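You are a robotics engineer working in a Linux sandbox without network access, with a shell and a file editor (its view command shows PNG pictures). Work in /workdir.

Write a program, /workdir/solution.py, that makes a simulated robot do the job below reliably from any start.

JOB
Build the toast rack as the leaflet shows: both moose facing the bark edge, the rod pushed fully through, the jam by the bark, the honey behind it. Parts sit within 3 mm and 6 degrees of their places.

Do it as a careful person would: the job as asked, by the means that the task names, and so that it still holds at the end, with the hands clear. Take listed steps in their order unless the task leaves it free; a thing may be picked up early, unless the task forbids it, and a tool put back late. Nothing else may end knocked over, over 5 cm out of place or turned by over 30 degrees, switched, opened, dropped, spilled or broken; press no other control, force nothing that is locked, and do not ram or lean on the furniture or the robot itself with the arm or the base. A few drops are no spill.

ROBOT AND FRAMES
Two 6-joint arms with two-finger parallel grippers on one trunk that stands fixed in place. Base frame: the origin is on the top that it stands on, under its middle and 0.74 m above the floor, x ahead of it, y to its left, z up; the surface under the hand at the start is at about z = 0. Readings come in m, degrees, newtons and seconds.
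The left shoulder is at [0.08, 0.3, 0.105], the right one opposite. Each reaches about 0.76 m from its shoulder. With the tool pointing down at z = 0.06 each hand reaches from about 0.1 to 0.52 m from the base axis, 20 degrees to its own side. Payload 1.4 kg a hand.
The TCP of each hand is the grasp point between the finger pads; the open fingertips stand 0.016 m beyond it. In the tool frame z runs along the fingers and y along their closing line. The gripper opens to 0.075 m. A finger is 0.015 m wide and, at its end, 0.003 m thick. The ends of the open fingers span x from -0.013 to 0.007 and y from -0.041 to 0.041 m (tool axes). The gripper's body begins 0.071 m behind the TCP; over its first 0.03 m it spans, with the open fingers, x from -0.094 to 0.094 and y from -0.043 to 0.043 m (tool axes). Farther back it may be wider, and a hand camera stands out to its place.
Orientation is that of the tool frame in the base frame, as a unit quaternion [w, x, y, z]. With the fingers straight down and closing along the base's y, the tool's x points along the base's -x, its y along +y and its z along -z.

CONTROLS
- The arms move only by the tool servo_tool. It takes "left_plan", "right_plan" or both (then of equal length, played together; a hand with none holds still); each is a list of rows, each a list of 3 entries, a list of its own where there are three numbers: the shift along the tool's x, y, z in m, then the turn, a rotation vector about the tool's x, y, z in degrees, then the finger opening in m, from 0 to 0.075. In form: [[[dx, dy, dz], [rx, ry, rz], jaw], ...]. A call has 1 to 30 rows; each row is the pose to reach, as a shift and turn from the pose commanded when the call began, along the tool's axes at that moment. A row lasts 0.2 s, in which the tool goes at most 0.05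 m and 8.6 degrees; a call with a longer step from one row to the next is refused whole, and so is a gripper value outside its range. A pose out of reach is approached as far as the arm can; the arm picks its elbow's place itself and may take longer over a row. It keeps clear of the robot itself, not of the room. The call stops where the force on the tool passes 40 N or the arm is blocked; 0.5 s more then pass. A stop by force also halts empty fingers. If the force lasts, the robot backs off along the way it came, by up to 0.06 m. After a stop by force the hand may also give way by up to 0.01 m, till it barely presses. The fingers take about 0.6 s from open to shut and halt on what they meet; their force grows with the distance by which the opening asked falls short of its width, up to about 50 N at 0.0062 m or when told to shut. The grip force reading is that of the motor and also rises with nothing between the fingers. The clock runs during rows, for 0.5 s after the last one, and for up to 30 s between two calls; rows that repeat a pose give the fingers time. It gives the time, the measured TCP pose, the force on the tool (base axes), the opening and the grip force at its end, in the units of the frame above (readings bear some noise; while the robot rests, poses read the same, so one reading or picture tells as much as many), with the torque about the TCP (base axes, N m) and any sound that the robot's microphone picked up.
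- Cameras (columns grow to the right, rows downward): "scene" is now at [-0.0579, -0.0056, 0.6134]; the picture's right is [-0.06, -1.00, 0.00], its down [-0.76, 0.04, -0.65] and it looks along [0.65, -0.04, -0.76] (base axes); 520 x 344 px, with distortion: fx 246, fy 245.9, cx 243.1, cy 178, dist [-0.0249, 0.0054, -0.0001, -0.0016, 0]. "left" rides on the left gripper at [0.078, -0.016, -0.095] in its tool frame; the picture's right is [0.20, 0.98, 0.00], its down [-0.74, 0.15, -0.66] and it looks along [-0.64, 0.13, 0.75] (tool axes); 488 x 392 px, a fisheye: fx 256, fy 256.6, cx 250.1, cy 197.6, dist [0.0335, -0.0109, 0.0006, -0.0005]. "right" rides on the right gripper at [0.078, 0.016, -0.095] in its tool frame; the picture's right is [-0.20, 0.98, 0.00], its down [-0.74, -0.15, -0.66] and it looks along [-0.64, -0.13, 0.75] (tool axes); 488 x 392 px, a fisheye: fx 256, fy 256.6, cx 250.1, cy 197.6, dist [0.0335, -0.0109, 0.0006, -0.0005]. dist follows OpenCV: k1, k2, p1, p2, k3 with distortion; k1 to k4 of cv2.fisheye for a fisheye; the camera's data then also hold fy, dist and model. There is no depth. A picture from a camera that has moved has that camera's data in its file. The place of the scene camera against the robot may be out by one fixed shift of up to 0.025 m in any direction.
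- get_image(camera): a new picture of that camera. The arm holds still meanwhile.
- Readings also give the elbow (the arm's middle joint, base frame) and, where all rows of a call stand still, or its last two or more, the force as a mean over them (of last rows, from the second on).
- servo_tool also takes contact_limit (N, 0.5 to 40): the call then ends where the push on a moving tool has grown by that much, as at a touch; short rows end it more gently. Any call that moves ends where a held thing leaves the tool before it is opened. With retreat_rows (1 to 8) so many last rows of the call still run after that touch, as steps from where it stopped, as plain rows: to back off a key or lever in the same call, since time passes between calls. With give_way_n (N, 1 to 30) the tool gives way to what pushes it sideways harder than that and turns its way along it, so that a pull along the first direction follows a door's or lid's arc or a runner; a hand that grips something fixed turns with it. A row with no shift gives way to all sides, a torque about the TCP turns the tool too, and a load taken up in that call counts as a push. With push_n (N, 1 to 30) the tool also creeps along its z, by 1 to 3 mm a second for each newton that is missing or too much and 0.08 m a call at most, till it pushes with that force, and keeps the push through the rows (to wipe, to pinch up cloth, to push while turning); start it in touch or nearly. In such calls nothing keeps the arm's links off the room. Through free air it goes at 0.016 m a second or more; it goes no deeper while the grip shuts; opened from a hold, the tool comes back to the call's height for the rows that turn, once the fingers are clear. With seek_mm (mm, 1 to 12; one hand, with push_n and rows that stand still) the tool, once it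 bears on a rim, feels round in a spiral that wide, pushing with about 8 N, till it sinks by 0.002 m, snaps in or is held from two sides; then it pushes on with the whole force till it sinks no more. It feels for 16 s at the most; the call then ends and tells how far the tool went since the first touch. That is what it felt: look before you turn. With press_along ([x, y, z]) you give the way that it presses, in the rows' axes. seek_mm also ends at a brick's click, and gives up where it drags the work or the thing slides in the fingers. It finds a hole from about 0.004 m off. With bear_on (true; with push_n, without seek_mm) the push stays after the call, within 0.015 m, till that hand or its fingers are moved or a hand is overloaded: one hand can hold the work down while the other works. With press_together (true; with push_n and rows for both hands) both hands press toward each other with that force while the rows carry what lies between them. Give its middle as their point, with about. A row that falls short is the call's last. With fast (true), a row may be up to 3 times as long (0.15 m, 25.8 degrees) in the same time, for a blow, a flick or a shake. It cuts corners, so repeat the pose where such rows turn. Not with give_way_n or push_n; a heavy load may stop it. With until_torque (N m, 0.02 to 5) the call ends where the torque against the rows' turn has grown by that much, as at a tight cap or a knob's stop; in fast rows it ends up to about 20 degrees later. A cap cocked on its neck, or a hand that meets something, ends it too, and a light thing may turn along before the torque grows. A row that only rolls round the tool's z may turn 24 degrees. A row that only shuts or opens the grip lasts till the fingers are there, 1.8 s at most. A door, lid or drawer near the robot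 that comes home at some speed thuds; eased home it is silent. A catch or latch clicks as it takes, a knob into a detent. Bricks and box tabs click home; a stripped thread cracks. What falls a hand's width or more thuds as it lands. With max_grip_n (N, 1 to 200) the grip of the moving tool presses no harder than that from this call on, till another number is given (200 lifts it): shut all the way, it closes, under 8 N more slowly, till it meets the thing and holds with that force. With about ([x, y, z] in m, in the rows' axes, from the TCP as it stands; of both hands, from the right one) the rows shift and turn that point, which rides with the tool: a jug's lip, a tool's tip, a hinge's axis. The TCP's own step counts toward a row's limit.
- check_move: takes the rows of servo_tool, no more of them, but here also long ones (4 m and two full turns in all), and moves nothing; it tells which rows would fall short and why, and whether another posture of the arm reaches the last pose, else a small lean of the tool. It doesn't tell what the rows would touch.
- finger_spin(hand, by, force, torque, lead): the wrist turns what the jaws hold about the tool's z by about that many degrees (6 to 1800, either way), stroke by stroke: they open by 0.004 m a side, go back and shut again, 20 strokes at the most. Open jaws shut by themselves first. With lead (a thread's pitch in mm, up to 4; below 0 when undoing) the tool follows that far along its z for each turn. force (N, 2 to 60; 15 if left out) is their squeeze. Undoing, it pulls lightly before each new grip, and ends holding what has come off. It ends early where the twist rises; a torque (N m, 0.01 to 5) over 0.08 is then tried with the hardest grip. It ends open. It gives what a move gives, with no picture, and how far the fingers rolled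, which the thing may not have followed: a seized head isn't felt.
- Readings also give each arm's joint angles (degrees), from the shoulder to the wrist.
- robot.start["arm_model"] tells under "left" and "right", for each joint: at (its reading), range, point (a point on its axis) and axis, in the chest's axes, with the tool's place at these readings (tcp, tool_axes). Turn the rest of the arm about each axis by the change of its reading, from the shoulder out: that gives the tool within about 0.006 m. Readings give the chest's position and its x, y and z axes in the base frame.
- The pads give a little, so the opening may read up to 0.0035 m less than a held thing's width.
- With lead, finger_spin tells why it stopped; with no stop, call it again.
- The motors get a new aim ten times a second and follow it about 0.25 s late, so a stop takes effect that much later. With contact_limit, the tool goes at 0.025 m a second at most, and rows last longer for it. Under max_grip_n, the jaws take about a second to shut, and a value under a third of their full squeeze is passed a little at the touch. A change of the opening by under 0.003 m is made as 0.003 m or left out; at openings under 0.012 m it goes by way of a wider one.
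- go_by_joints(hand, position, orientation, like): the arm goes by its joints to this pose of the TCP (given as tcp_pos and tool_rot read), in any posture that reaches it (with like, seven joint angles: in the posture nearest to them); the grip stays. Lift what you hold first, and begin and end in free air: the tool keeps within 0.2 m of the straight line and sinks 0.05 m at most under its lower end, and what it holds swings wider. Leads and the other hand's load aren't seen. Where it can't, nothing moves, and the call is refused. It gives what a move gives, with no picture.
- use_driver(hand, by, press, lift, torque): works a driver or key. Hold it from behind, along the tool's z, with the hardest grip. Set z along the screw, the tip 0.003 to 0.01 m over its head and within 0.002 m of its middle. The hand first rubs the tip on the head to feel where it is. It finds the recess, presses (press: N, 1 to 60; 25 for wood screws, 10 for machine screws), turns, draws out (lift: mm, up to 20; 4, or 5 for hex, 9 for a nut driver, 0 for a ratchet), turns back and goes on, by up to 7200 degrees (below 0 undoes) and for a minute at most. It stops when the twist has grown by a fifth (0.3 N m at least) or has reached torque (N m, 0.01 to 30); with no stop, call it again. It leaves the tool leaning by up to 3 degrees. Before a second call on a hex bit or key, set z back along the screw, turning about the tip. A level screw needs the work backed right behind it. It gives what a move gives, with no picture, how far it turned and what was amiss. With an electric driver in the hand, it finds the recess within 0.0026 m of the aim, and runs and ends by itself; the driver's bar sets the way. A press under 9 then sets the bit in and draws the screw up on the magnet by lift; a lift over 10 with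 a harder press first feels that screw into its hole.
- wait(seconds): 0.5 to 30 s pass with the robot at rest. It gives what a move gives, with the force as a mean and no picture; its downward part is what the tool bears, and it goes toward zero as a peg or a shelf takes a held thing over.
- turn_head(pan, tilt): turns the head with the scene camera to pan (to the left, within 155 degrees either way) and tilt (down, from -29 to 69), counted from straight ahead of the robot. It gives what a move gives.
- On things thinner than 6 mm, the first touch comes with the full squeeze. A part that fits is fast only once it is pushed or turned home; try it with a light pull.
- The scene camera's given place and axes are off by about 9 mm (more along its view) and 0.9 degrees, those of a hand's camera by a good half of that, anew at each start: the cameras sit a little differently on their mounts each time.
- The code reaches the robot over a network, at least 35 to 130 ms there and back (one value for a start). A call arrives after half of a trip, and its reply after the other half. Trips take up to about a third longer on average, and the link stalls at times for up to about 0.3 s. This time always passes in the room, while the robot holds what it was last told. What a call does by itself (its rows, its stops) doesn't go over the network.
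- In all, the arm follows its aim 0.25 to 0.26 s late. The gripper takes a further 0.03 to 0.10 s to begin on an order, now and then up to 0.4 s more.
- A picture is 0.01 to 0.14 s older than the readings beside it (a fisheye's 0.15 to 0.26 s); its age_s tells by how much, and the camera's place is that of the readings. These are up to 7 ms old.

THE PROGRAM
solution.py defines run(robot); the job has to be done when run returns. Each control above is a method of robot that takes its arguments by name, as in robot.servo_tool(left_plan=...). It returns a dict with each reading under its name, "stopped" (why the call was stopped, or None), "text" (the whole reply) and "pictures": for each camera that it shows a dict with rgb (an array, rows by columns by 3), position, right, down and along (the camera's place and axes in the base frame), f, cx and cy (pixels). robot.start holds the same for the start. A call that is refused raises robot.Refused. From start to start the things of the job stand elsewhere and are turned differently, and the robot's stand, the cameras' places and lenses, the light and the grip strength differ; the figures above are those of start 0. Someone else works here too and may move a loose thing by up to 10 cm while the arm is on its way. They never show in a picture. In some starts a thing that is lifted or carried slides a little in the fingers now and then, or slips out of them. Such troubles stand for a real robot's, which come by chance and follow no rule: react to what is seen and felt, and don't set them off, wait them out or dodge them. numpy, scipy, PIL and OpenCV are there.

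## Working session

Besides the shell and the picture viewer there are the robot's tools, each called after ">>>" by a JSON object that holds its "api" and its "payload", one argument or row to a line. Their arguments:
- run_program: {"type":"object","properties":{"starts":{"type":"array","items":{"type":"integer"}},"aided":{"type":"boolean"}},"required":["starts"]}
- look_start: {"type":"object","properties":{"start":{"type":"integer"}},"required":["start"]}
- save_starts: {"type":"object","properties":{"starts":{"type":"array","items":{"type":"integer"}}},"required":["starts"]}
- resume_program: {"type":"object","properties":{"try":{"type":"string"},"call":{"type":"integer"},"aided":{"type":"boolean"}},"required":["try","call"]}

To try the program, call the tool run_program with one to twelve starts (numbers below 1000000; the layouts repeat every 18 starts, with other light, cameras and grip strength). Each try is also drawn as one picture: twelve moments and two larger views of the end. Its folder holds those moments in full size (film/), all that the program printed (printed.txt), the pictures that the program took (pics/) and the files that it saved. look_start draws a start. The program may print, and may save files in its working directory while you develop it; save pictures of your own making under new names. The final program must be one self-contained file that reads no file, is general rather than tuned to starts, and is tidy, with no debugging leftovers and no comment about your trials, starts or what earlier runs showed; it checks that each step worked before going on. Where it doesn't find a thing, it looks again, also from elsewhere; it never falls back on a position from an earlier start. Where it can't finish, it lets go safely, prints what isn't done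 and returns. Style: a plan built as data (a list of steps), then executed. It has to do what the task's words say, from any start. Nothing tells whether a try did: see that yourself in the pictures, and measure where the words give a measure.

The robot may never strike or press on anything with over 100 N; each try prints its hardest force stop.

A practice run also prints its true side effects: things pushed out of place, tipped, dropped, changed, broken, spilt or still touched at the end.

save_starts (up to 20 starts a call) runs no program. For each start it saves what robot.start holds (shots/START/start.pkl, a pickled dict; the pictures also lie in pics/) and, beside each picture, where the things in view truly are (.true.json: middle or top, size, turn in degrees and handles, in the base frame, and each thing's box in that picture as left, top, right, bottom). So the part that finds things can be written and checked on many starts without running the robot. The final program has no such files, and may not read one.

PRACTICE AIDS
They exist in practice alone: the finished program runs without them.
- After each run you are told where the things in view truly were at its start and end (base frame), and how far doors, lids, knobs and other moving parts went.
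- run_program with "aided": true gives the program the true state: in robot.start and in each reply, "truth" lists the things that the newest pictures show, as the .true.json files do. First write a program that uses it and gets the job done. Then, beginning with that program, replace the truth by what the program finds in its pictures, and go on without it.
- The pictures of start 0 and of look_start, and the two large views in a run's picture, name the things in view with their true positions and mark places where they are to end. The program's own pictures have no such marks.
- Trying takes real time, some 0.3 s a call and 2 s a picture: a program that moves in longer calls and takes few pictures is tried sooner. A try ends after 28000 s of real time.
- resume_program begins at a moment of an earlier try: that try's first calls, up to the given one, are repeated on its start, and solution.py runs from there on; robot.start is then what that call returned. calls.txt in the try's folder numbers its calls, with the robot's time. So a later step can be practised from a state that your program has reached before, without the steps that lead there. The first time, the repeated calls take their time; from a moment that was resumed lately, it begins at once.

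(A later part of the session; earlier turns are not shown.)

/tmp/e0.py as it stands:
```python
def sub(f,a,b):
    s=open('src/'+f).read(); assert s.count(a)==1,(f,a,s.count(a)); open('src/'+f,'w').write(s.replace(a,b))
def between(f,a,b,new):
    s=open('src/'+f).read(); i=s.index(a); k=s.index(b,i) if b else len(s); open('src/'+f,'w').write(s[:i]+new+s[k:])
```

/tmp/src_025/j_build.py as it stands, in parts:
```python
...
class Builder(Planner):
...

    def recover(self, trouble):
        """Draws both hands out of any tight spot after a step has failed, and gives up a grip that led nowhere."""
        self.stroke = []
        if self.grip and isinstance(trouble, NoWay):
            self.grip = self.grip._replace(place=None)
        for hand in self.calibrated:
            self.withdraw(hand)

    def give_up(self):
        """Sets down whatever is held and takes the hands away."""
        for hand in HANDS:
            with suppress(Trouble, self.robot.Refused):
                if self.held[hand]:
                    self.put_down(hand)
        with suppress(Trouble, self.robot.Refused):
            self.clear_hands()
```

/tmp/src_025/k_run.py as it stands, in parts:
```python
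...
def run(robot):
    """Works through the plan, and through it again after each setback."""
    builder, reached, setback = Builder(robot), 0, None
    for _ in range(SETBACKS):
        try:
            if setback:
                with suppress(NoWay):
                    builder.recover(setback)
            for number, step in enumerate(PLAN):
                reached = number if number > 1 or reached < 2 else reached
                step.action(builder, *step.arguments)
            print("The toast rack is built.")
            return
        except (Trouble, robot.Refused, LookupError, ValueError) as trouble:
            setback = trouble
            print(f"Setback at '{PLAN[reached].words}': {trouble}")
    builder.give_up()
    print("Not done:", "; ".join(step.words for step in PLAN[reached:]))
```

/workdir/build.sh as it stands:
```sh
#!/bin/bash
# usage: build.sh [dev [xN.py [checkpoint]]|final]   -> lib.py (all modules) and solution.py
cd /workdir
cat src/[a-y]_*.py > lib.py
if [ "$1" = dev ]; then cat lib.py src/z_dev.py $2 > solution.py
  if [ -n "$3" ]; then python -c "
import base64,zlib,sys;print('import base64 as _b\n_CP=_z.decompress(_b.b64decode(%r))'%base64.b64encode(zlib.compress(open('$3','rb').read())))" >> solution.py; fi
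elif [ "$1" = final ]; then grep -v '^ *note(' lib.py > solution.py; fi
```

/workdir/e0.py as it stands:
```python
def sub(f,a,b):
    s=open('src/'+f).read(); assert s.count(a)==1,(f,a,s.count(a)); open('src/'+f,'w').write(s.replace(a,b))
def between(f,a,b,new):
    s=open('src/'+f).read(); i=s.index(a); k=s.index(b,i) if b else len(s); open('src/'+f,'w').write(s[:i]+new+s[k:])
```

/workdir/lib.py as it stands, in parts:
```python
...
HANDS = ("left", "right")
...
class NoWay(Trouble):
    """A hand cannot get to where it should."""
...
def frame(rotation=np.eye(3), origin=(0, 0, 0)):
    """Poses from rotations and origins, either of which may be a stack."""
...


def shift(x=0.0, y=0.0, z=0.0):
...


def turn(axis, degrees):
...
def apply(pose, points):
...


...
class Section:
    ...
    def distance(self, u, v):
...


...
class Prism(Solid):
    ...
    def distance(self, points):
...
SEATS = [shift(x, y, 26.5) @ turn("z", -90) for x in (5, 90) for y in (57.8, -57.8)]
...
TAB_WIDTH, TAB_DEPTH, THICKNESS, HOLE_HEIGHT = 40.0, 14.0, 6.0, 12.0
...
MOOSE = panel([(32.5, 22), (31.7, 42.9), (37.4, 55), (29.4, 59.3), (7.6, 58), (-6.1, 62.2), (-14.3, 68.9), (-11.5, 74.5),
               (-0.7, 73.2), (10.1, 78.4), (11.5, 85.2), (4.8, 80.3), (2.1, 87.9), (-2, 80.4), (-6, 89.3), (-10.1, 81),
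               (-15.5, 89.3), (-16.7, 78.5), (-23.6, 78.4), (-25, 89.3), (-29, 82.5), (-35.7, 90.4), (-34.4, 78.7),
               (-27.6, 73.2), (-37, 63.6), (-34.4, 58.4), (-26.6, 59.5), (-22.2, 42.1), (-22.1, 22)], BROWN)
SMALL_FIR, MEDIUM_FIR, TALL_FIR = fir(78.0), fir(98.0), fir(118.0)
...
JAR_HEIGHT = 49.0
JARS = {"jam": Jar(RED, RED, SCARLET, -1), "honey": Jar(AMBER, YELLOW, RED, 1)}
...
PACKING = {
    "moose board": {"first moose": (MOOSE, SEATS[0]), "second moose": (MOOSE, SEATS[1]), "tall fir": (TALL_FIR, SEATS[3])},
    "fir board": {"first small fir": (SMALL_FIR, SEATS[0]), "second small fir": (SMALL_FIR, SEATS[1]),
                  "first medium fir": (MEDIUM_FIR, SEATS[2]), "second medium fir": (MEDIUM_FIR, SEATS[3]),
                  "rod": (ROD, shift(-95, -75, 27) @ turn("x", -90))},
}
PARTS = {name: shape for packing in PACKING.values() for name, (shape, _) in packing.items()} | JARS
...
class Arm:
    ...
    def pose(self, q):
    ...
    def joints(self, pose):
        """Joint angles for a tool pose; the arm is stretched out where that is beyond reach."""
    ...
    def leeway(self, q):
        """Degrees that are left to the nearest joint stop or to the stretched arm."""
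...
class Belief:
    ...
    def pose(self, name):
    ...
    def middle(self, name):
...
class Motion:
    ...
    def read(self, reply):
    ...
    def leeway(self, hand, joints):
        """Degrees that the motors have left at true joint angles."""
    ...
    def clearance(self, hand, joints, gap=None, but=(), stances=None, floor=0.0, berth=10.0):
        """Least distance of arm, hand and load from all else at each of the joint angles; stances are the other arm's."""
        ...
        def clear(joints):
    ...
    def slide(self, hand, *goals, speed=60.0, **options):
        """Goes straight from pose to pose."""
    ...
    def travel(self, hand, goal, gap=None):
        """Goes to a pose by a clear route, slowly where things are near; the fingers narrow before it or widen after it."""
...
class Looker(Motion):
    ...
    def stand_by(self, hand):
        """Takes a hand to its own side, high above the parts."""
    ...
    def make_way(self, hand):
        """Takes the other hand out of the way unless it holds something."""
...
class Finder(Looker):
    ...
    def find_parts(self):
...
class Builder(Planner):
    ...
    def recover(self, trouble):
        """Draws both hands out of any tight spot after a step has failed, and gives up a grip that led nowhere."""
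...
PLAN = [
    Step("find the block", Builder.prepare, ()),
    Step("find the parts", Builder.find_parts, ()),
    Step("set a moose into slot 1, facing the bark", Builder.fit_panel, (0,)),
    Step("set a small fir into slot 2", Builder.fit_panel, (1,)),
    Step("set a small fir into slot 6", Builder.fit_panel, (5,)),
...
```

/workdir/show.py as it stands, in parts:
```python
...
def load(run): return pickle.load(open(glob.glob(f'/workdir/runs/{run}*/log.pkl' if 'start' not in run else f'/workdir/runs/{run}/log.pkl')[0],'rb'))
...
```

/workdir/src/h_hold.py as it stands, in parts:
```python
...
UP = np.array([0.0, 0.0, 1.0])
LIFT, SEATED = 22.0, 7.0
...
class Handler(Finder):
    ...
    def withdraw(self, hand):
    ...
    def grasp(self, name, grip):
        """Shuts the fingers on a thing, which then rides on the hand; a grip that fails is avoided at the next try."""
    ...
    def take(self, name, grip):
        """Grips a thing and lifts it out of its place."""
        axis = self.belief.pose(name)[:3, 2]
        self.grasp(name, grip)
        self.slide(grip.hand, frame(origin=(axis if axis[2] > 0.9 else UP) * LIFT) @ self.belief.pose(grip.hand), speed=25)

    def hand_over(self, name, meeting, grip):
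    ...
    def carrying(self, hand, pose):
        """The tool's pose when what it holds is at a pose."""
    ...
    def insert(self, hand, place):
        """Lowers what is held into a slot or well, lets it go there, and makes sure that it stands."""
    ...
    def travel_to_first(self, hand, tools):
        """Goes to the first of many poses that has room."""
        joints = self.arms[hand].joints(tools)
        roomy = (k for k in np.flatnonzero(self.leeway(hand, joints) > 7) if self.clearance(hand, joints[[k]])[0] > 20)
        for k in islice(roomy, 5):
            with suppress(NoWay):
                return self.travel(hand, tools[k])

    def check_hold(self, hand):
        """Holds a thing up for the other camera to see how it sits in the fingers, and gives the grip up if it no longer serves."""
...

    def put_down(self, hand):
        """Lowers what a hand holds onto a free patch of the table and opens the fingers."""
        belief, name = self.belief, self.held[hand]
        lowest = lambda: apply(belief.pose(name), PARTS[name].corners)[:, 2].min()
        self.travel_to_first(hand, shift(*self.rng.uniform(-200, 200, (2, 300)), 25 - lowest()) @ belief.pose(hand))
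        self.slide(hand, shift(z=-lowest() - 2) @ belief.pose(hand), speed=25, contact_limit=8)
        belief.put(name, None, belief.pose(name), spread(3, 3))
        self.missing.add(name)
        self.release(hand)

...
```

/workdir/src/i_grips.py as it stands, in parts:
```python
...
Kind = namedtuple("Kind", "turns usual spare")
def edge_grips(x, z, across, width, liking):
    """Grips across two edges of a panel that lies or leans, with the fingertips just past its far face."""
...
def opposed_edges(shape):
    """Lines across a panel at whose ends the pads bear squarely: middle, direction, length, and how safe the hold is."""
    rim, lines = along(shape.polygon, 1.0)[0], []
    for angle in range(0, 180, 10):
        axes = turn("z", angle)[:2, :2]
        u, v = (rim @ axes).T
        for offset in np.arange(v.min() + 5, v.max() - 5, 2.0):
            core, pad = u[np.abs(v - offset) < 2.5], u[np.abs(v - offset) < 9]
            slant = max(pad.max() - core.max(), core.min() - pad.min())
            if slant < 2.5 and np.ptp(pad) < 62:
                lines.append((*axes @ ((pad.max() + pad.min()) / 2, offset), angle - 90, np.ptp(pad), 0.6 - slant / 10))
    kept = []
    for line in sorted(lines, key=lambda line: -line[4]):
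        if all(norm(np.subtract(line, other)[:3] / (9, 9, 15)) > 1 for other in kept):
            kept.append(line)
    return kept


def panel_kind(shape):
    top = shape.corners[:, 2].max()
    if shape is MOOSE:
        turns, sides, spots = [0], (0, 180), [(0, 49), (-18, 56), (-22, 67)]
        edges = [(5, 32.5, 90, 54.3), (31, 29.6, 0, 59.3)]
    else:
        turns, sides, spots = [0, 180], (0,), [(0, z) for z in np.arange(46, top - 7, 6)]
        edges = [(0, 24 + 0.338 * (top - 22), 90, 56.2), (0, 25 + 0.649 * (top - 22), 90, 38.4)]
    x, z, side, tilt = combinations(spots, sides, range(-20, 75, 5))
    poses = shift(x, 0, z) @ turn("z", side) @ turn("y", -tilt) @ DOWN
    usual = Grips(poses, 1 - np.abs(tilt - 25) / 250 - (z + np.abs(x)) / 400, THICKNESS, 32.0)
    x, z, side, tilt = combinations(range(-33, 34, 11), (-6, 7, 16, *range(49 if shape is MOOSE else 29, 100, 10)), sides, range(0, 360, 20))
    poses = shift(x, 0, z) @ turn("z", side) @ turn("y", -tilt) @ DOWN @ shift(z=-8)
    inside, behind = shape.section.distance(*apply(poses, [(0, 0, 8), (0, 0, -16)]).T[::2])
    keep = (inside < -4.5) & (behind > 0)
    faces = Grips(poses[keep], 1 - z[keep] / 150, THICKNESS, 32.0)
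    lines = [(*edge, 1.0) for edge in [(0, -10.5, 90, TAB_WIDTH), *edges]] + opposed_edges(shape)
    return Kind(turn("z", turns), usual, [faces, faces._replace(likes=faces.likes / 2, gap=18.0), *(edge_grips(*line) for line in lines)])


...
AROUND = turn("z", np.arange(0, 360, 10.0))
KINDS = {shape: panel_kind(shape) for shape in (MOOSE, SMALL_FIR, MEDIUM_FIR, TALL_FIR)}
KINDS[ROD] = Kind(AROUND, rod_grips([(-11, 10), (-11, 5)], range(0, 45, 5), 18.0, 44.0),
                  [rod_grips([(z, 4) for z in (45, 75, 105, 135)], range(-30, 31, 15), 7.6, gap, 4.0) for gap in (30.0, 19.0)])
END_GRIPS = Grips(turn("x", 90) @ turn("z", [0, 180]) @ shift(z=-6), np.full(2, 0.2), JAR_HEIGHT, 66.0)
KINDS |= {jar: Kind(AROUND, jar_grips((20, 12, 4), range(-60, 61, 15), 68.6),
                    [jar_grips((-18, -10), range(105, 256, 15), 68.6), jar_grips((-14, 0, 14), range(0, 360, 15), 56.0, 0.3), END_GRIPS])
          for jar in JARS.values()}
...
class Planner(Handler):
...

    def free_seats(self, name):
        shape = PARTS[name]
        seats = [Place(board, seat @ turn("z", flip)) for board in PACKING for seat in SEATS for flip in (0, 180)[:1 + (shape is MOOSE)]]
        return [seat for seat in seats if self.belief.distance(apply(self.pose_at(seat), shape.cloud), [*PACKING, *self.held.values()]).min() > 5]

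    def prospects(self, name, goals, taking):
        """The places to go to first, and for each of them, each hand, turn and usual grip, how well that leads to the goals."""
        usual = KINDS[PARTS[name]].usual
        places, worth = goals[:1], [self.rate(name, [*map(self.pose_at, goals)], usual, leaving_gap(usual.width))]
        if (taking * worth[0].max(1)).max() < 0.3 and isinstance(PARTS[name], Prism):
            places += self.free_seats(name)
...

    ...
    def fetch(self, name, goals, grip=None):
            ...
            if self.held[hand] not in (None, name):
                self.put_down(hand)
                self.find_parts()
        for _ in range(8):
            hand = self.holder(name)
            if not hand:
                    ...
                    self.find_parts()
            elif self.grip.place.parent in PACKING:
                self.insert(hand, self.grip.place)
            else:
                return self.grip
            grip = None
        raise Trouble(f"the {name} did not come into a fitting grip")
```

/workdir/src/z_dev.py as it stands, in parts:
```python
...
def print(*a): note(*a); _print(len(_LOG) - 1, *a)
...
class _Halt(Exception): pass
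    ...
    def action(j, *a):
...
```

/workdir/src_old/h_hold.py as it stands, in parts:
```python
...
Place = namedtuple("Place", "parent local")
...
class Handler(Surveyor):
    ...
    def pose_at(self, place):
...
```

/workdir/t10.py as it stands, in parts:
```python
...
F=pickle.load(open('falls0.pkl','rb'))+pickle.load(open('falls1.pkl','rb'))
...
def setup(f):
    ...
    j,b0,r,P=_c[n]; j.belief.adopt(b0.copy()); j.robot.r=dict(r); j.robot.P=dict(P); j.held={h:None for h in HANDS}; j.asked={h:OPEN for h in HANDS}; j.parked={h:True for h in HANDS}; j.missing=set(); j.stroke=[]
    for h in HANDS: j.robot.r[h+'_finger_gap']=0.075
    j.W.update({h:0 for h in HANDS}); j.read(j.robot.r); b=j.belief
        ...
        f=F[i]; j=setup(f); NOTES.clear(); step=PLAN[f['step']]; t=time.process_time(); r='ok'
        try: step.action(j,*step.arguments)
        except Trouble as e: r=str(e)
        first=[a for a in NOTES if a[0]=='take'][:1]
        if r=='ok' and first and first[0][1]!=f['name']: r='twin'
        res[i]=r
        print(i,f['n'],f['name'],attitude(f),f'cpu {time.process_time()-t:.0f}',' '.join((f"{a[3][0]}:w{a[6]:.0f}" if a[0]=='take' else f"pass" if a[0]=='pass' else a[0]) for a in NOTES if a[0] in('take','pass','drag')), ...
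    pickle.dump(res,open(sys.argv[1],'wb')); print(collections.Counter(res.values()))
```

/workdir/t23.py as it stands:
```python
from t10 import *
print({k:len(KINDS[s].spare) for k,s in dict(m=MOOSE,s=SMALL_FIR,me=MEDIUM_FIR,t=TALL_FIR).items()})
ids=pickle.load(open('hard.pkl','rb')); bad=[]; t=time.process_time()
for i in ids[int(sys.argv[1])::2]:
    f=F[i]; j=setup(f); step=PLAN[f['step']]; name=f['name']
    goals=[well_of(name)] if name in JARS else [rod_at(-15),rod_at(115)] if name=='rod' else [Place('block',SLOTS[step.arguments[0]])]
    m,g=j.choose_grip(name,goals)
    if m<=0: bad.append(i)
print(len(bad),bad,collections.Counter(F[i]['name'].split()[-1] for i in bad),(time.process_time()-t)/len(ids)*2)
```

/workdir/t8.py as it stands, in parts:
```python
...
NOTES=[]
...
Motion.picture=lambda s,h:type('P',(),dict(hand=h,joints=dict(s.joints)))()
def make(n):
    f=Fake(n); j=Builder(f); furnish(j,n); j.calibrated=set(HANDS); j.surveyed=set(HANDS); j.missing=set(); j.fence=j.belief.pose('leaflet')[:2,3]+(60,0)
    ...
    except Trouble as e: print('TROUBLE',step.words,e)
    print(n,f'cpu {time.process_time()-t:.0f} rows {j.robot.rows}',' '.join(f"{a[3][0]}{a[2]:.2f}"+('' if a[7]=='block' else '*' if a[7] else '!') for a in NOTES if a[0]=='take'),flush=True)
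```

View /workdir/v/a.png

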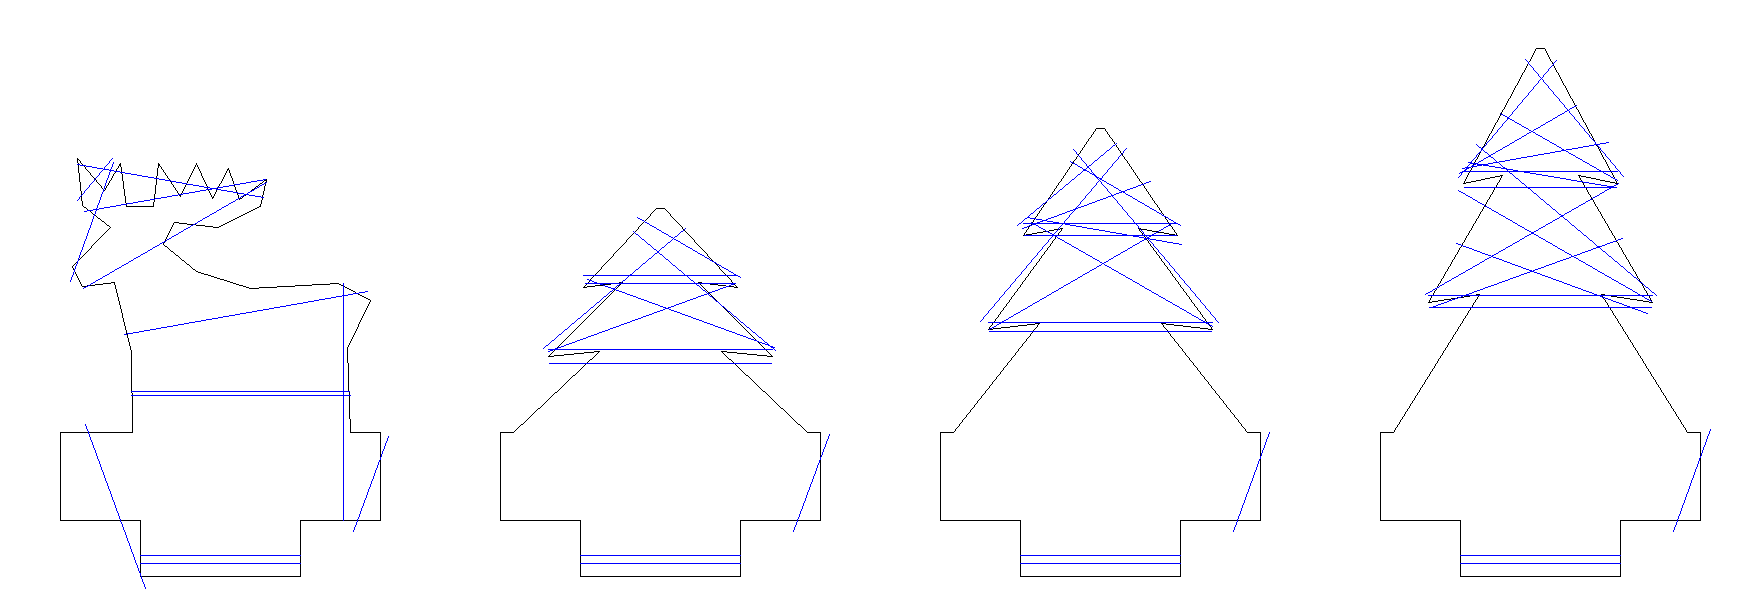

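```bash
cd /workdir; cat > e4.py <<'E'
from e0 import *
I='i_grips.py'
sub(I,'''            if slant < 2.5 and np.ptp(pad) < 62:
                lines.append((*axes @ ((pad.max() + pad.min()) / 2, offset), angle - 90, np.ptp(pad), 0.6 - slant / 10))
''','''            middle = axes @ ((pad.max() + pad.min()) / 2, offset)
            if slant < 2.5 and np.ptp(pad) < 62 and shape.section.distance(*middle) < -2:
                lines.append((*middle, angle - 90, np.ptp(pad), 1 - slant / 4 - abs(np.sin(np.radians(2 * angle))) / 4))
''')
sub(I,'''        edges = [(5, 32.5, 90, 54.3), (31, 29.6, 0, 59.3)]
''','')
sub(I,'''        edges = [(0, 24 + 0.338 * (top - 22), 90, 56.2), (0, 25 + 0.649 * (top - 22), 90, 38.4)]
''','')
sub(I,'''    lines = [(*edge, 1.0) for edge in [(0, -10.5, 90, TAB_WIDTH), *edges]] + opposed_edges(shape)
    return Kind(turn("z", turns), usual, [faces, faces._replace(likes=faces.likes / 2, gap=18.0), *(edge_grips(*line) for line in lines)])
''','''    edges = [edge_grips(*line) for line in opposed_edges(shape)]
    return Kind(turn("z", turns), usual, [faces, faces._replace(likes=faces.likes / 2, gap=18.0), *edges])
''')
E
python e4.py; ./build.sh; python - <<'E'
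from t10 import *
np.set_printoptions(precision=2,suppress=True,linewidth=200)
print(np.array(opposed_edges(MOOSE))); print(np.array(opposed_edges(SMALL_FIR)))
for i in (438,564,565,72,241,441,607):
    f=F[i]; j=setup(f); name=f['name']; b=j.belief; print(i,name,f['n'],b.middle(name),b.pose(name)[:3,2],b.pose('leaflet')[:3,3])
    for g in KINDS[PARTS[name]].spare[1:]:
        G=(AROUND[:,None]@g.poses).reshape(-1,4,4); T=b.pose(name)@G@shift(z=-g.sink)
        for h in HANDS:
            q=j.arms[h].joints(T); l=np.minimum(j.leeway(h,q),j.leeway(h,j.arms[h].joints(shift(z=22)@T))); ok=np.flatnonzero((l>0)&(T[:,2,2]<-.3))
            if len(ok): c=j.clearance(h,q[ok],g.gap,but=[name],stances=[]); k=np.minimum(c*2,l[ok]).argmax(); print('  ',h,g.width,len(ok),'leeway',l[ok][k].round(1),'room',c[k].round(1),q[ok][k].round(),T[ok][k][:3,2])
E
```

```text
[[  0.    -9.   -90.    40.     1.  ]
 [ 29.    29.64   0.    59.27   1.  ]
 [  5.15  31.   -90.    54.67   0.93]
 [-12.12  81.   -90.    47.05   0.81]
 [  6.39  51.72 -80.    61.62   0.79]
 [-16.94  74.04 -50.    46.63   0.75]
 [-13.23  81.03  80.    47.23   0.71]
 [-26.18   3.57  20.    43.75   0.24]
 [ 37.8    9.08 -20.    25.47   0.24]]
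[[  0.    -9.   -90.    40.     1.  ]
 [  0.    39.   -90.    55.48   1.  ]
 [  0.    59.   -90.    37.72   1.  ]
 [ -4.67  50.63 -70.    49.75   0.84]
 [  5.11  51.83  70.    49.75   0.84]
 [  7.27  68.38  60.    29.8    0.39]
 [ 37.87   9.28 -20.    25.91   0.24]]
438 rod 5 [337.85 -25.47  15.81] [ 0.06  1.   -0.04] [508. 176.   0.]
   left 7.6 188 leeway 27.3 room 0.5 [ 50.  28.  92.  54.  94. -44.] [ 0.13 -0.05 -0.99]
   right 7.6 161 leeway 24.9 room 1.5 [-47.  33.  83.  56. 100.  38.] [-0.03  0.22 -0.97]
564 rod 11 [ 311.37 -122.78   15.24] [-0.12  0.99 -0.04] [508.  80.   0.]
   left 7.6 107 leeway 7.3 room -1.5 [ 71.  54.  53.  63. 120. -14.] [ 0.52  0.03 -0.85]
   right 7.6 273 leeway 27.0 room -1.5 [-55.  -8. 148.  10.  59.  51.] [ 0.66  0.05 -0.75]
565 rod 11 [ 310.9  -122.27   15.24] [-0.12  0.99 -0.04] [508.  80.   0.]
   left 7.6 108 leeway 7.2 room -1.5 [ 71.  54.  53.  64. 120. -14.] [ 0.52  0.03 -0.85]
   right 7.6 272 leeway 35.3 room -1.0 [-50.  -5. 140.  23.  68.  52.] [ 0.52  0.03 -0.85]
72 rod 2 [292.8  -35.83  15.44] [ 0.09  1.   -0.04] [508. 177.   0.]
   left 7.6 173 leeway 26.9 room 1.5 [ 68.  34.  84.  50. 108. -29.] [ 0.36 -0.07 -0.93]
   right 7.6 161 leeway 17.7 room 1.5 [-62.  31.  94.  63.  64.  19.] [ 0.32 -0.32 -0.89]
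241 honey 10 [405.75 102.76  20.84] [0.97 0.24 0.01] [502.56   5.63   0.  ]
   left 42.6 227 leeway 24.0 room 0.8 [22. 36. 82. 57. 83. 36.] [ 0.04 -0.14 -0.99]
   right 42.6 133 leeway 5.0 room -1.5 [-46.  54.  50.  57.  91. -34.] [ 0.21  0.25 -0.94]
   left 49.0 9 leeway 44.9 room -10.5 [ 21.  16. 114.  26.  60. -48.] [ 0.16 -0.6  -0.78]
   right 49.0 8 leeway 7.8 room -11.0 [-45.  52.  54.  57. 117.  55.] [-0.12  0.51 -0.85]
441 jam 5 [597.14 429.23  21.08] [0.02 1.   0.  ] [508. 176.   0.]
   left 42.6 218 leeway 41.5 room -31.4 [-22.  36. 106. -16.  71.  76.] [ 0.82 -0.02 -0.57]
   left 49.0 5 leeway 29.9 room -24.6 [-16.  37.  88.  11.  78. -13.] [ 0.71 -0.01 -0.7 ]
607 rod 13 [ 352.5  -258.29   15.65] [-0.1   0.99 -0.03] [503.87  12.41   0.  ]
   left 7.6 25 leeway 7.1 room -8.5 [ 58.  53.  53.  45.  78. -23.] [ 0.08 -0.52 -0.85]
   right 7.6 327 leeway 5.2 room -4.5 [-11.  27.  96.  76.  90.  84.] [-0.31 -0.06 -0.95]
```

```bash
cd /workdir; cat > e4.py <<'E'
from e0 import *
I='i_grips.py'; H='h_hold.py'
sub(I,'for gap in (30.0, 19.0)]','for gap in (30.0, 20.0, 15.0)]')
sub(I,'56.0, 0.3)','54.0, 0.3)')
sub(I,'shape.section.distance(*middle) < -2:','shape.section.distance(*middle) < -2.5:')
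sub(I,'''-np.abs(z - 70)''','''-np.abs(z - 70)''') if 0 else None
between(H,'    def put_down(','        self.slide(hand, shift(z=-lowest() - 2)','''    def put_down(self, hand):
        """Lowers what a hand holds onto a free patch of the table, turned any way, and opens the fingers."""
        belief, name = self.belief, self.held[hand]
        lowest = lambda: apply(belief.pose(name), PARTS[name].corners)[:, 2].min()
        x, y, yaw = self.rng.uniform((120, -280, -180), (420, 400, 180), (2000, 3)).T
        middle, row = belief.middle(name), belief.pose("block")[1, 3]
        self.travel_to_first(hand, shift(x, row + y, 25 - lowest()) @ turn("z", yaw) @ shift(*-middle[:2]) @ belief.pose(hand))
''')
sub(H,'''                return self.travel(hand, tools[k])
''','''                return self.travel(hand, tools[k])
        raise NoWay(f"the {hand} hand found no room")
''')
E
python e4.py; ./build.sh; sed -i "s/for h in HANDS: j.robot.r\[h+'_finger_gap'\]=0.075/j.misgrips.clear()\n    for h in HANDS: j.robot.r[h+'_finger_gap']=0.075/" t10.py; python - <<'E'
s=open('t10.py').read()
s=s.replace('''        try: step.action(j,*step.arguments)
        except Trouble as e: r=str(e)
''','''        tr=None; j.find_parts=lambda:j.missing.clear()
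        for k in range(4):
            try:
                if tr: NOTES.append(('drag',)); j.recover(tr)
                step.action(j,*step.arguments); r='ok'; break
            except Trouble as e: r=str(e); tr=e
''').replace("else a[0]) for a in NOTES","else '!') for a in NOTES").replace('f"pass" if a[0]','("pass" if a[1] else "down") if a[0]')
open('t10.py','w').write(s)
E
(timeout 570 python t10.py r10.pkl "pickle.load(open('hard.pkl','rb'))[0::2]" > t10c.out 2>&1 &  timeout 570 python t10.py r10b.pkl "pickle.load(open('hard.pkl','rb'))[1::2]" > t10d.out 2>&1; wait); cat t10c.out t10d.out | wc -l; grep -hv 'ok$' t10c.out t10d.out | cut -c1-200; grep -h 'down\|!' t10c.out t10d.out | grep 'ok$' | cut -c1-150
```

```text
57
2 0 first moose (21, 0, 43) cpu 1 l:w6 twin
8 0 first small fir (15, 10, 37) cpu 3 l:w6 ! l:w6 ! l:w6 ! l:w6 no grip picks the first small fir up
Traceback (most recent call last):
  File "/workdir/t10.py", line 30, in <module>
    step.action(j,*step.arguments); r='ok'; break
    ~~~~~~~~~~~^^^^^^^^^^^^^^^^^^^
  File "/workdir/lib.py", line 2012, in fit_panel
    grip = self.fetch(name, goals, grip)
  File "/workdir/lib.py", line 1980, in fetch
    self.hand_over(name, *handover)
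    ~~~~~~~~~~~~~~^^^^^^^^^^^^^^^^^
  File "/workdir/lib.py", line 1640, in hand_over
    self.check_hold(grip.hand)
    ~~~~~~~~~~~~~~~^^^^^^^^^^^
  File "/workdir/lib.py", line 1736, in check_hold
    found = self.fit_best(name, pictures, held_guesses(belief, pictures, name))
  File "/workdir/lib.py", line 1494, in fit_best
    for place, sigma, bonus, about in guesses:
                                      ^^^^^^^
  File "/workdir/lib.py", line 949, in held_guesses
    found = climb(pose_score(belief, pictures, name), others, shape, spread((4, 0, 4), (0, 7, 0)), frame(local[:3, :3].T, shape.middle))
                  ~~~~~~~~~~^^^^^^^^^^^^^^^^^^^^^^^^
  File "/workdir/lib.py", line 859, in pose_score
    scenes = [(picture, belief.camera(picture), *likeness(belief, picture, shape, but=[name])) for picture in pictures]
                        ~~~~~~~~~~~~~^^^^^^^^^
  File "/workdir/lib.py", line 712, in camera
    picture.mask_hands({hand: inv(camera) @ self.pose(hand) for hand in self.arms})
    ^^^^^^^^^^^^^^^^^^
AttributeError: 'P' object has no attribute 'mask_hands'
4 0 second small fir (23, -1, 37) cpu 1 r:w6 twin
Traceback (most recent call last):
  File "/workdir/t10.py", line 30, in <module>
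    step.action(j,*step.arguments); r='ok'; break
    ~~~~~~~~~~~^^^^^^^^^^^^^^^^^^^
  File "/workdir/lib.py", line 2012, in fit_panel
    grip = self.fetch(name, goals, grip)
  File "/workdir/lib.py", line 1980, in fetch
    self.hand_over(name, *handover)
    ~~~~~~~~~~~~~~^^^^^^^^^^^^^^^^^
  File "/workdir/lib.py", line 1640, in hand_over
    self.check_hold(grip.hand)
    ~~~~~~~~~~~~~~~^^^^^^^^^^^
  File "/workdir/lib.py", line 1736, in check_hold
    found = self.fit_best(name, pictures, held_guesses(belief, pictures, name))
  File "/workdir/lib.py", line 1494, in fit_best
    for place, sigma, bonus, about in guesses:
                                      ^^^^^^^
  File "/workdir/lib.py", line 949, in held_guesses
    found = climb(pose_score(belief, pictures, name), others, shape, spread((4, 0, 4), (0, 7, 0)), frame(local[:3, :3].T, shape.middle))
                  ~~~~~~~~~~^^^^^^^^^^^^^^^^^^^^^^^^
  File "/workdir/lib.py", line 859, in pose_score
    scenes = [(picture, belief.camera(picture), *likeness(belief, picture, shape, but=[name])) for picture in pictures]
                        ~~~~~~~~~~~~~^^^^^^^^^
  File "/workdir/lib.py", line 712, in camera
    picture.mask_hands({hand: inv(camera) @ self.pose(hand) for hand in self.arms})
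    ^^^^^^^^^^^^^^^^^^
AttributeError: 'P' object has no attribute 'mask_hands'
```

```bash
cd /workdir; python - <<'E'
from e0 import *
sub('h_hold.py','''        raise NoWay(f"the {hand} hand found no room")
''','')
s=open('t8.py').read(); open('t8.py','w').write(s.replace("def make(n):","Finder.fit_best=lambda *a:True\ndef make(n):"))
E
./build.sh; timeout 560 python t23.py 0 & timeout 560 python t23.py 1; wait
```

```text
{'m': 10, 's': 7, 'me': 11, 't': 14}
11 [4, 15, 26, 133, 185, 218, 272, 488, 505, 565, 639] Counter({'fir': 7, 'rod': 2, 'moose': 1, 'jam': 1}) 0.57178588848
{'m': 10, 's': 7, 'me': 11, 't': 14}
9 [2, 8, 44, 135, 215, 241, 441, 564, 607] Counter({'fir': 4, 'rod': 2, 'moose': 1, 'honey': 1, 'jam': 1}) 0.5712509792
```

```bash
cd /workdir; python - <<'E'
from e0 import *
I='i_grips.py'
sub(I,'''            if slant < 2.5 and np.ptp(pad) < 62 and shape.section.distance(*middle) < -2.5:
                lines.append((*middle, angle - 90, np.ptp(pad), 1 - slant / 4 - abs(np.sin(np.radians(2 * angle))) / 4))
''','''            if slant < 2.5 and np.ptp(pad) < 62:
                inward = np.clip(-shape.section.distance(*middle) / 4, 0.05, 1)
                lines.append((*middle, angle - 90, np.ptp(pad), inward * (1 - slant / 4 - abs(np.sin(np.radians(2 * angle))) / 4)))
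''')
E
./build.sh; (timeout 570 python t10.py r10.pkl "pickle.load(open('hard.pkl','rb'))[0::2]" > t10c.out 2>&1 &  timeout 570 python t10.py r10b.pkl "pickle.load(open('hard.pkl','rb'))[1::2]" > t10d.out 2>&1; wait); cat t10c.out t10d.out | wc -l; grep -hv 'ok$' t10c.out t10d.out | cut -c1-200 | tail -40; grep -h 'down\|!' t10c.out t10d.out | grep 'ok$' | cut -c1-150
```

```text
93
44 2 second small fir (25, -1, 39) cpu 1 l:w6 twin
215 10 second medium fir (25, -1, 39) cpu 2 r:w6 twin
241 10 honey (90, -1, 42) cpu 3 l:w43 ! l:w43 ! l:w43 ! l:w43 no grip picks the honey up
133 6 second small fir (27, 8, 51) cpu 1 l:w6 twin
185 8 first medium fir (0, 0, 6) cpu 7 l:w6 ! l:w6 ! l:w6 ! l:w6 no grip picks the first medium fir up
218 10 second medium fir (23, 0, 41) cpu 2 r:w6 twin
272 12 rod (88, 8, 28) cpu 4 l:w18 ! l:w18 ! l:w18 ! l:w18 no grip picks the rod up
488 7 jam (89, 9, 52) cpu 3 l:w43 ! l:w43 ! l:w43 ! l:w43 no grip picks the jam up
544 11 first small fir (34, -1, 53) cpu 108 r:w50 pass ! pass ! pass ! pass the right hand found no clear way
565 11 rod (88, 8, 28) cpu 3 l:w18 ! l:w18 ! l:w18 ! l:w18 no grip picks the rod up
2 0 first moose (21, 0, 43) cpu 32 l:w25 pass ! pass ok
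84 4 second moose (5, 21, 36) cpu 38 l:w40 pass ! pass ok
126 4 honey (90, -1, 42) cpu 117 l:w43 pass pass pass pass pass pass pass ! pass pass pass pass pass pass pass pass ! pass pass pass pass pass pass pa
249 12 second small fir (48, 9, 78) cpu 19 r:w6 ! r:w6 r:w6 ok
274 12 rod (88, 9, 28) cpu 40 r:w8 pass ! pass pass ok
365 1 honey (90, -1, 42) cpu 39 l:w43 pass pass pass pass pass pass pass ! pass pass pass pass pass ok
286 14 first moose (61, 10, 104) cpu 33 l:w6 pass ! pass pass ok
330 1 second small fir (47, 10, 83) cpu 27 l:w6 ! pass pass ok
531 9 jam (90, 0, 42) cpu 51 l:w43 pass pass pass pass pass pass pass ! pass pass pass pass pass pass pass ok
```

```bash
cd /workdir; cat > t24.py <<'E'
from t10 import *
import traceback
np.set_printoptions(precision=1,suppress=True,linewidth=200)
for i in map(int,sys.argv[1:]):
    f=F[i]; j=setup(f); NOTES.clear(); step=PLAN[f['step']]; j.find_parts=lambda:j.missing.clear()
    try: step.action(j,*step.arguments)
    except Trouble as e: print(i,e,[f.name for f in traceback.extract_tb(e.__traceback__)][2:]); T=e.__traceback__
    for a in NOTES:
        if a[0] in('take','pass'): print('  ',*[np.round(x,2) if isinstance(x,float) else x for x in a])
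E
timeout 500 python t24.py 126 365 & timeout 500 python t24.py 544 2 84 274 286 249 330 > /tmp/o2; wait; cat /tmp/o2 | cut -c1-200
```

```text
126 the honey did not come into a fitting grip ['fetch']
   take honey 0.0 left [  0.   0. -10.] [0.  0.9 0.5] 42.6 None
   pass (array([ 399.2, -137.8,  221.7]), array([ 0.,  0., 20.]), array([ 0.5,  0.1, -0.9]), None)
   pass (array([363.5, -11.2, 174.7]), array([  0.,   0., -18.]), array([-0.,  0.,  1.]), None)
   pass (array([334. , 100.3, 289.7]), array([ 0.,  0., 20.]), array([ 0.5,  0. , -0.9]), None)
   pass (array([ 299.6, -107. ,  253.7]), array([  0.,   0., -18.]), array([0., 0., 1.]), None)
   pass (array([233.8,  86.6, 185.6]), array([ 0.,  0., 20.]), array([ 0.7,  0.1, -0.7]), None)
   pass (array([355.4,  28.4, 150. ]), array([  0.,   0., -18.]), array([0. , 0.5, 0.9]), None)
   pass (array([402.7,  36.4, 152.4]), array([ 0.,  0., 20.]), array([-0., -0., -1.]), None)
   take honey 0.0 left [  0.   0. -10.] [0.  1.  0.3] 42.6 None
   pass (array([ 281.5, -113.5,  159.5]), array([ 0.,  0., 20.]), array([ 0.,  0., -1.]), None)
   pass (array([334.4,  18.8, 256.1]), array([  0.,   0., -10.]), array([-0. , -0.5,  0.9]), None)
   pass (array([314.8, -17.2, 282.9]), array([ 0.,  0., 20.]), array([ 0.2,  0.1, -1. ]), None)
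   pass (array([407.5, -17.9, 229.1]), array([  0.,   0., -10.]), array([ 0.1, -0.7,  0.7]), None)
   pass (array([ 353.3, -184.5,  163.1]), array([  0.,   0., -10.]), array([-1. ,  0. ,  0.3]), None)
   pass (array([ 319.3, -107.9,  147.8]), array([ 0.,  0., 20.]), array([-0.,  0., -1.]), 'block')
544 the right hand found no clear way ['fetch', 'hand_over', 'stand_by', 'travel']
   take first small fir 1 right [  1.  -11.2  40.7] [0.2 0.7 0.7] 49.75 None
   pass (array([324.9,   5.1, 109. ]), array([ -5.9,   0. , -12.1]), array([-0.6,  0. ,  0.8]), None)
2 the left hand found no clear way ['fetch', 'hand_over', 'travel']
   take first moose 1 left [ 35.7 -12.    9.8] [ 0.1  1.  -0. ] 25.47 None
   pass (array([348.1,  21.4, 129.1]), array([-18.,   0.,  56.]), array([ 0.4,  0. , -0.9]), 'block')
84 the left hand found no clear way ['fetch', 'hand_over', 'travel']
   take second moose 1 left [  0.  -12.5 -15.8] [-0.   0.9  0.4] 40.0 None
   pass (array([315.2,  21.4, 202.5]), array([-22.,   0.,  67.]), array([ 0.8,  0. , -0.6]), 'block')
   take rod 0.0 right [ 7.5  8.9 41.9] [-0.6 -0.7  0.3] 7.6 None
   pass (array([244.1,  69.5, 173.2]), array([-10.9,   4. , 101.9]), array([ 0.9, -0.3,  0.3]), None)
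   pass (array([341.9,  44.8, 205.7]), array([ -2.9,  -5. , -12.6]), array([0.5, 0.8, 0.3]), 'block')
286 the left hand found no clear way ['fetch', 'hand_over', 'travel']
   take first moose 1 left [-35.7   0.   23.5] [ 0.3 -0.  -0.9] 6.0 None
   pass (array([385.4, -29.1, 165.7]), array([18.9, -0. , -4.6]), array([-1. ,  0. , -0.2]), None)
249 the right hand found no clear way ['fetch', 'take', 'grasp', 'grasp', 'reach', 'travel']
   take second small fir 1 right [ 0.  0. 70.] [-0.6  0.  -0.8] 6.0 block
330 the left hand found no clear way ['insert', 'come_over', 'travel']
   take second small fir 1 left [ 0.  0. 70.] [-0.2  0.  -1. ] 6.0 block
```

```bash
cd /workdir; cat > e4.py <<'E'
from e0 import *
I='i_grips.py'; H='h_hold.py'; J='j_build.py'
between(H,'    def put_down(','        self.slide(hand, shift(z=-lowest() - 2)','''    def put_down(self, hand, place=None):
        """Lowers what a hand holds onto the table, at a place or else turned any way on a free patch, and opens the fingers."""
        belief, name = self.belief, self.held[hand]
        lowest = lambda: apply(belief.pose(name), PARTS[name].corners)[:, 2].min()
        if place:
            self.make_way(hand)
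            self.travel(hand, self.carrying(hand, shift(z=LIFT) @ self.pose_at(place)))
        else:
            x, y, yaw = self.rng.uniform((120, -280, -180), (420, 400, 180), (2000, 3)).T
            patches = shift(x, y + belief.pose("block")[1, 3], LIFT + 3 - lowest()) @ turn("z", yaw)
            self.travel_to_first(hand, patches @ shift(*-belief.middle(name)[:2]) @ belief.pose(hand))
''')
sub(H,'''        axis = self.belief.pose(name)[:3, 2]
        self.grasp(name, grip)
        self.slide(grip.hand, frame(origin=(axis if axis[2] > 0.9 else UP) * LIFT) @ self.belief.pose(grip.hand), speed=25)
''','''        axis, loose = self.belief.pose(name)[:3, 2], not self.belief.things[name].parent
        self.grasp(name, grip)
        self.slide(grip.hand, frame(origin=(axis if axis[2] > 0.9 else UP) * LIFT) @ self.belief.pose(grip.hand), speed=25)
        if loose:
            self.withdraw(grip.hand)
''')
between(I,'    def free_seats(','    def prospects(','''    def free_seats(self, name):
        """Where a thing can wait for another grip: a panel in an empty seat, a jar on the table between the arms."""
        shape, but = PARTS[name], [*self.held.values(), name]
        if name in JARS:
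            seats = [Place(None, shift(x, y, JAR_HEIGHT / 2)) for x in (150, 200) for y in (-40, 20, 80)]
            return [seat for seat in seats if self.belief.distance(apply(shift(z=9) @ seat.local, shape.cloud), but).min() > 8]
        seats = [Place(board, seat @ turn("z", flip)) for board in PACKING for seat in SEATS for flip in (0, 180)[:1 + (shape is MOOSE)]]
        return [seat for seat in seats if self.belief.distance(apply(self.pose_at(seat), shape.cloud), [*PACKING, *self.held.values()]).min() > 5]

''')
sub(I,'''< 0.3 and isinstance(PARTS[name], Prism):''','''< 0.3 and name != "rod":''')
sub(I,'''            elif self.grip.place.parent in PACKING:
                self.insert(hand, self.grip.place)
            else:
                return self.grip
''','''            elif self.grip.place.parent in PACKING:
                self.insert(hand, self.grip.place)
            elif not self.grip.place.parent:
                self.put_down(hand, self.grip.place)
            else:
                return self.grip
            self.find_parts()
''')
sub(I,'''                else:
                    self.put_down(hand)
                    self.find_parts()
''','''                else:
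                    self.put_down(hand)
''')
between(J,'    def recover(','    def give_up(','''    def recover(self, trouble):
        """Draws both hands out of any tight spot after a step has failed, and gives up a grip that led nowhere."""
        self.stroke = []
        for hand in self.calibrated:
            with suppress(NoWay):
                self.withdraw(hand)
        if self.grip and isinstance(trouble, NoWay):
            self.grip = self.grip._replace(place=None)
            for hand in (*HANDS, HANDS[0]):
                with suppress(NoWay):
                    self.stand_by(hand)

''')
sub('k_run.py','''                with suppress(NoWay):
                    builder.recover(setback)
''','''                builder.recover(setback)
''')
E
python e4.py; ./build.sh; python - <<'E'
import pickle
h=pickle.load(open('hard.pkl','rb')); done={int(l.split()[0]):l for f in ('t10c.out','t10d.out') for l in open(f) if l[0].isdigit()}
r=[i for i in h if i not in done or '!' in done[i] and 'no grip' not in done[i]]; pickle.dump(r,open('rest.pkl','wb')); print(len(r))
E
(timeout 570 python t10.py r10.pkl "pickle.load(open('rest.pkl','rb'))[0::2]" > t10e.out 2>&1 &  timeout 570 python t10.py r10b.pkl "pickle.load(open('rest.pkl','rb'))[1::2]" > t10f.out 2>&1; wait); cat t10e.out t10f.out | cut -c1-130
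```

```text
42
2 0 first moose (21, 0, 43) cpu 3 l:w25 pass ok
126 4 honey (90, -1, 42) cpu 9 l:w43 pass l:w43 ok
274 12 rod (88, 9, 28) cpu 9 r:w8 pass pass ok
330 1 second small fir (47, 10, 83) cpu 1 l:w6 ok
434 5 first moose (38, -1, 71) cpu 67 r:w62 pass ! pass ! pass ! pass the left hand found no clear way
441 5 jam (90, 0, 42) cpu 6 l:w43 ! l:w43 ! l:w43 ! l:w43 no grip picks the jam up
464 7 second medium fir (0, 34, 40) cpu 9 l:w38 pass pass ok
506 9 first medium fir (7, -1, 18) cpu 6 l:w26 pass l:w6 ok
529 9 jam (90, -1, 42) cpu 8 l:w49 pass l:w43 ok
533 9 honey (90, 0, 42) cpu 8 l:w43 pass l:w43 ok
544 11 first small fir (34, -1, 53) cpu 30 r:w50 pass ! pass ok
572 11 honey (90, -1, 42) cpu 11 l:w49 pass l:w43 ok
579 13 second small fir (0, 0, 6) cpu 93 r:w55 ! r:w38 ! r:w50 ! r:w50 the right hand found no clear way
591 13 first medium fir (36, -1, 70) cpu 6 r:w52 pass pass ok
601 13 second moose (25, 0, 40) cpu 6 r:w47 pass pass ok
606 13 rod (88, 9, 28) cpu 10 r:w8 pass pass ok
615 13 honey (90, 0, 42) cpu 9 l:w49 pass pass ok
620 15 first moose (5, 21, 37) cpu 9 l:w47 pass pass ok
633 15 first medium fir (26, -1, 40) cpu 4 l:w26 pass ok
639 15 tall fir (67, -1, 78) cpu 5 l:w27 pass ok
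654 15 honey (90, -1, 42) cpu 21 l:w49 pass l:w43 ok
Counter({'ok': 18, 'the left hand found no clear way': 1, 'no grip picks the jam up': 1, 'the right hand found no clear way': 1})
84 4 second moose (5, 21, 36) cpu 9 l:w40 pass ok
249 12 second small fir (48, 9, 78) cpu 16 r:w6 ! r:w6 r:w6 ok
286 14 first moose (61, 10, 104) cpu 6 l:w6 pass pass ok
365 1 honey (90, -1, 42) cpu 10 l:w43 pass l:w43 ok
438 5 rod (88, 9, 28) cpu 10 r:w8 pass ok
455 7 first small fir (28, -1, 45) cpu 3 r:w40 pass ok
500 9 second small fir (24, 10, 53) cpu 10 r:w50 pass pass l:w6 l:w6 ok
518 9 first moose (19, 0, 40) cpu 3 l:w40 pass ok
531 9 jam (90, 0, 42) cpu 8 l:w43 pass l:w43 ok
541 11 first small fir (27, -1, 45) cpu 2 r:w40 pass ok
564 11 rod (88, 8, 28) cpu 3 l:w18 ! l:w18 ! l:w18 ! l:w18 no grip picks the rod up
577 13 first moose (12, 9, 35) cpu 11 l:w40 pass ok
589 13 second medium fir (29, 0, 55) cpu 5 r:w52 pass pass ok
593 13 first medium fir (22, 0, 47) cpu 3 l:w56 pass ok
602 13 second moose (26, 0, 40) cpu 5 r:w32 pass r:w6 ok
607 13 rod (88, 9, 28) cpu 3 l:w18 ! l:w18 ! l:w18 ! l:w18 no grip picks the rod up
618 15 first moose (50, 9, 76) cpu 3 l:w59 pass ok
621 15 first small fir (35, -1, 54) cpu 3 r:w40 pass ok
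635 15 first medium fir (28, -1, 42) cpu 3 r:w40 pass ok
647 15 rod (87, 7, 28) cpu 12 r:w8 pass pass ok
655 15 honey (90, -1, 42) cpu 11 l:w43 pass pass ok
Counter({'ok': 19, 'no grip picks the rod up': 2})
```

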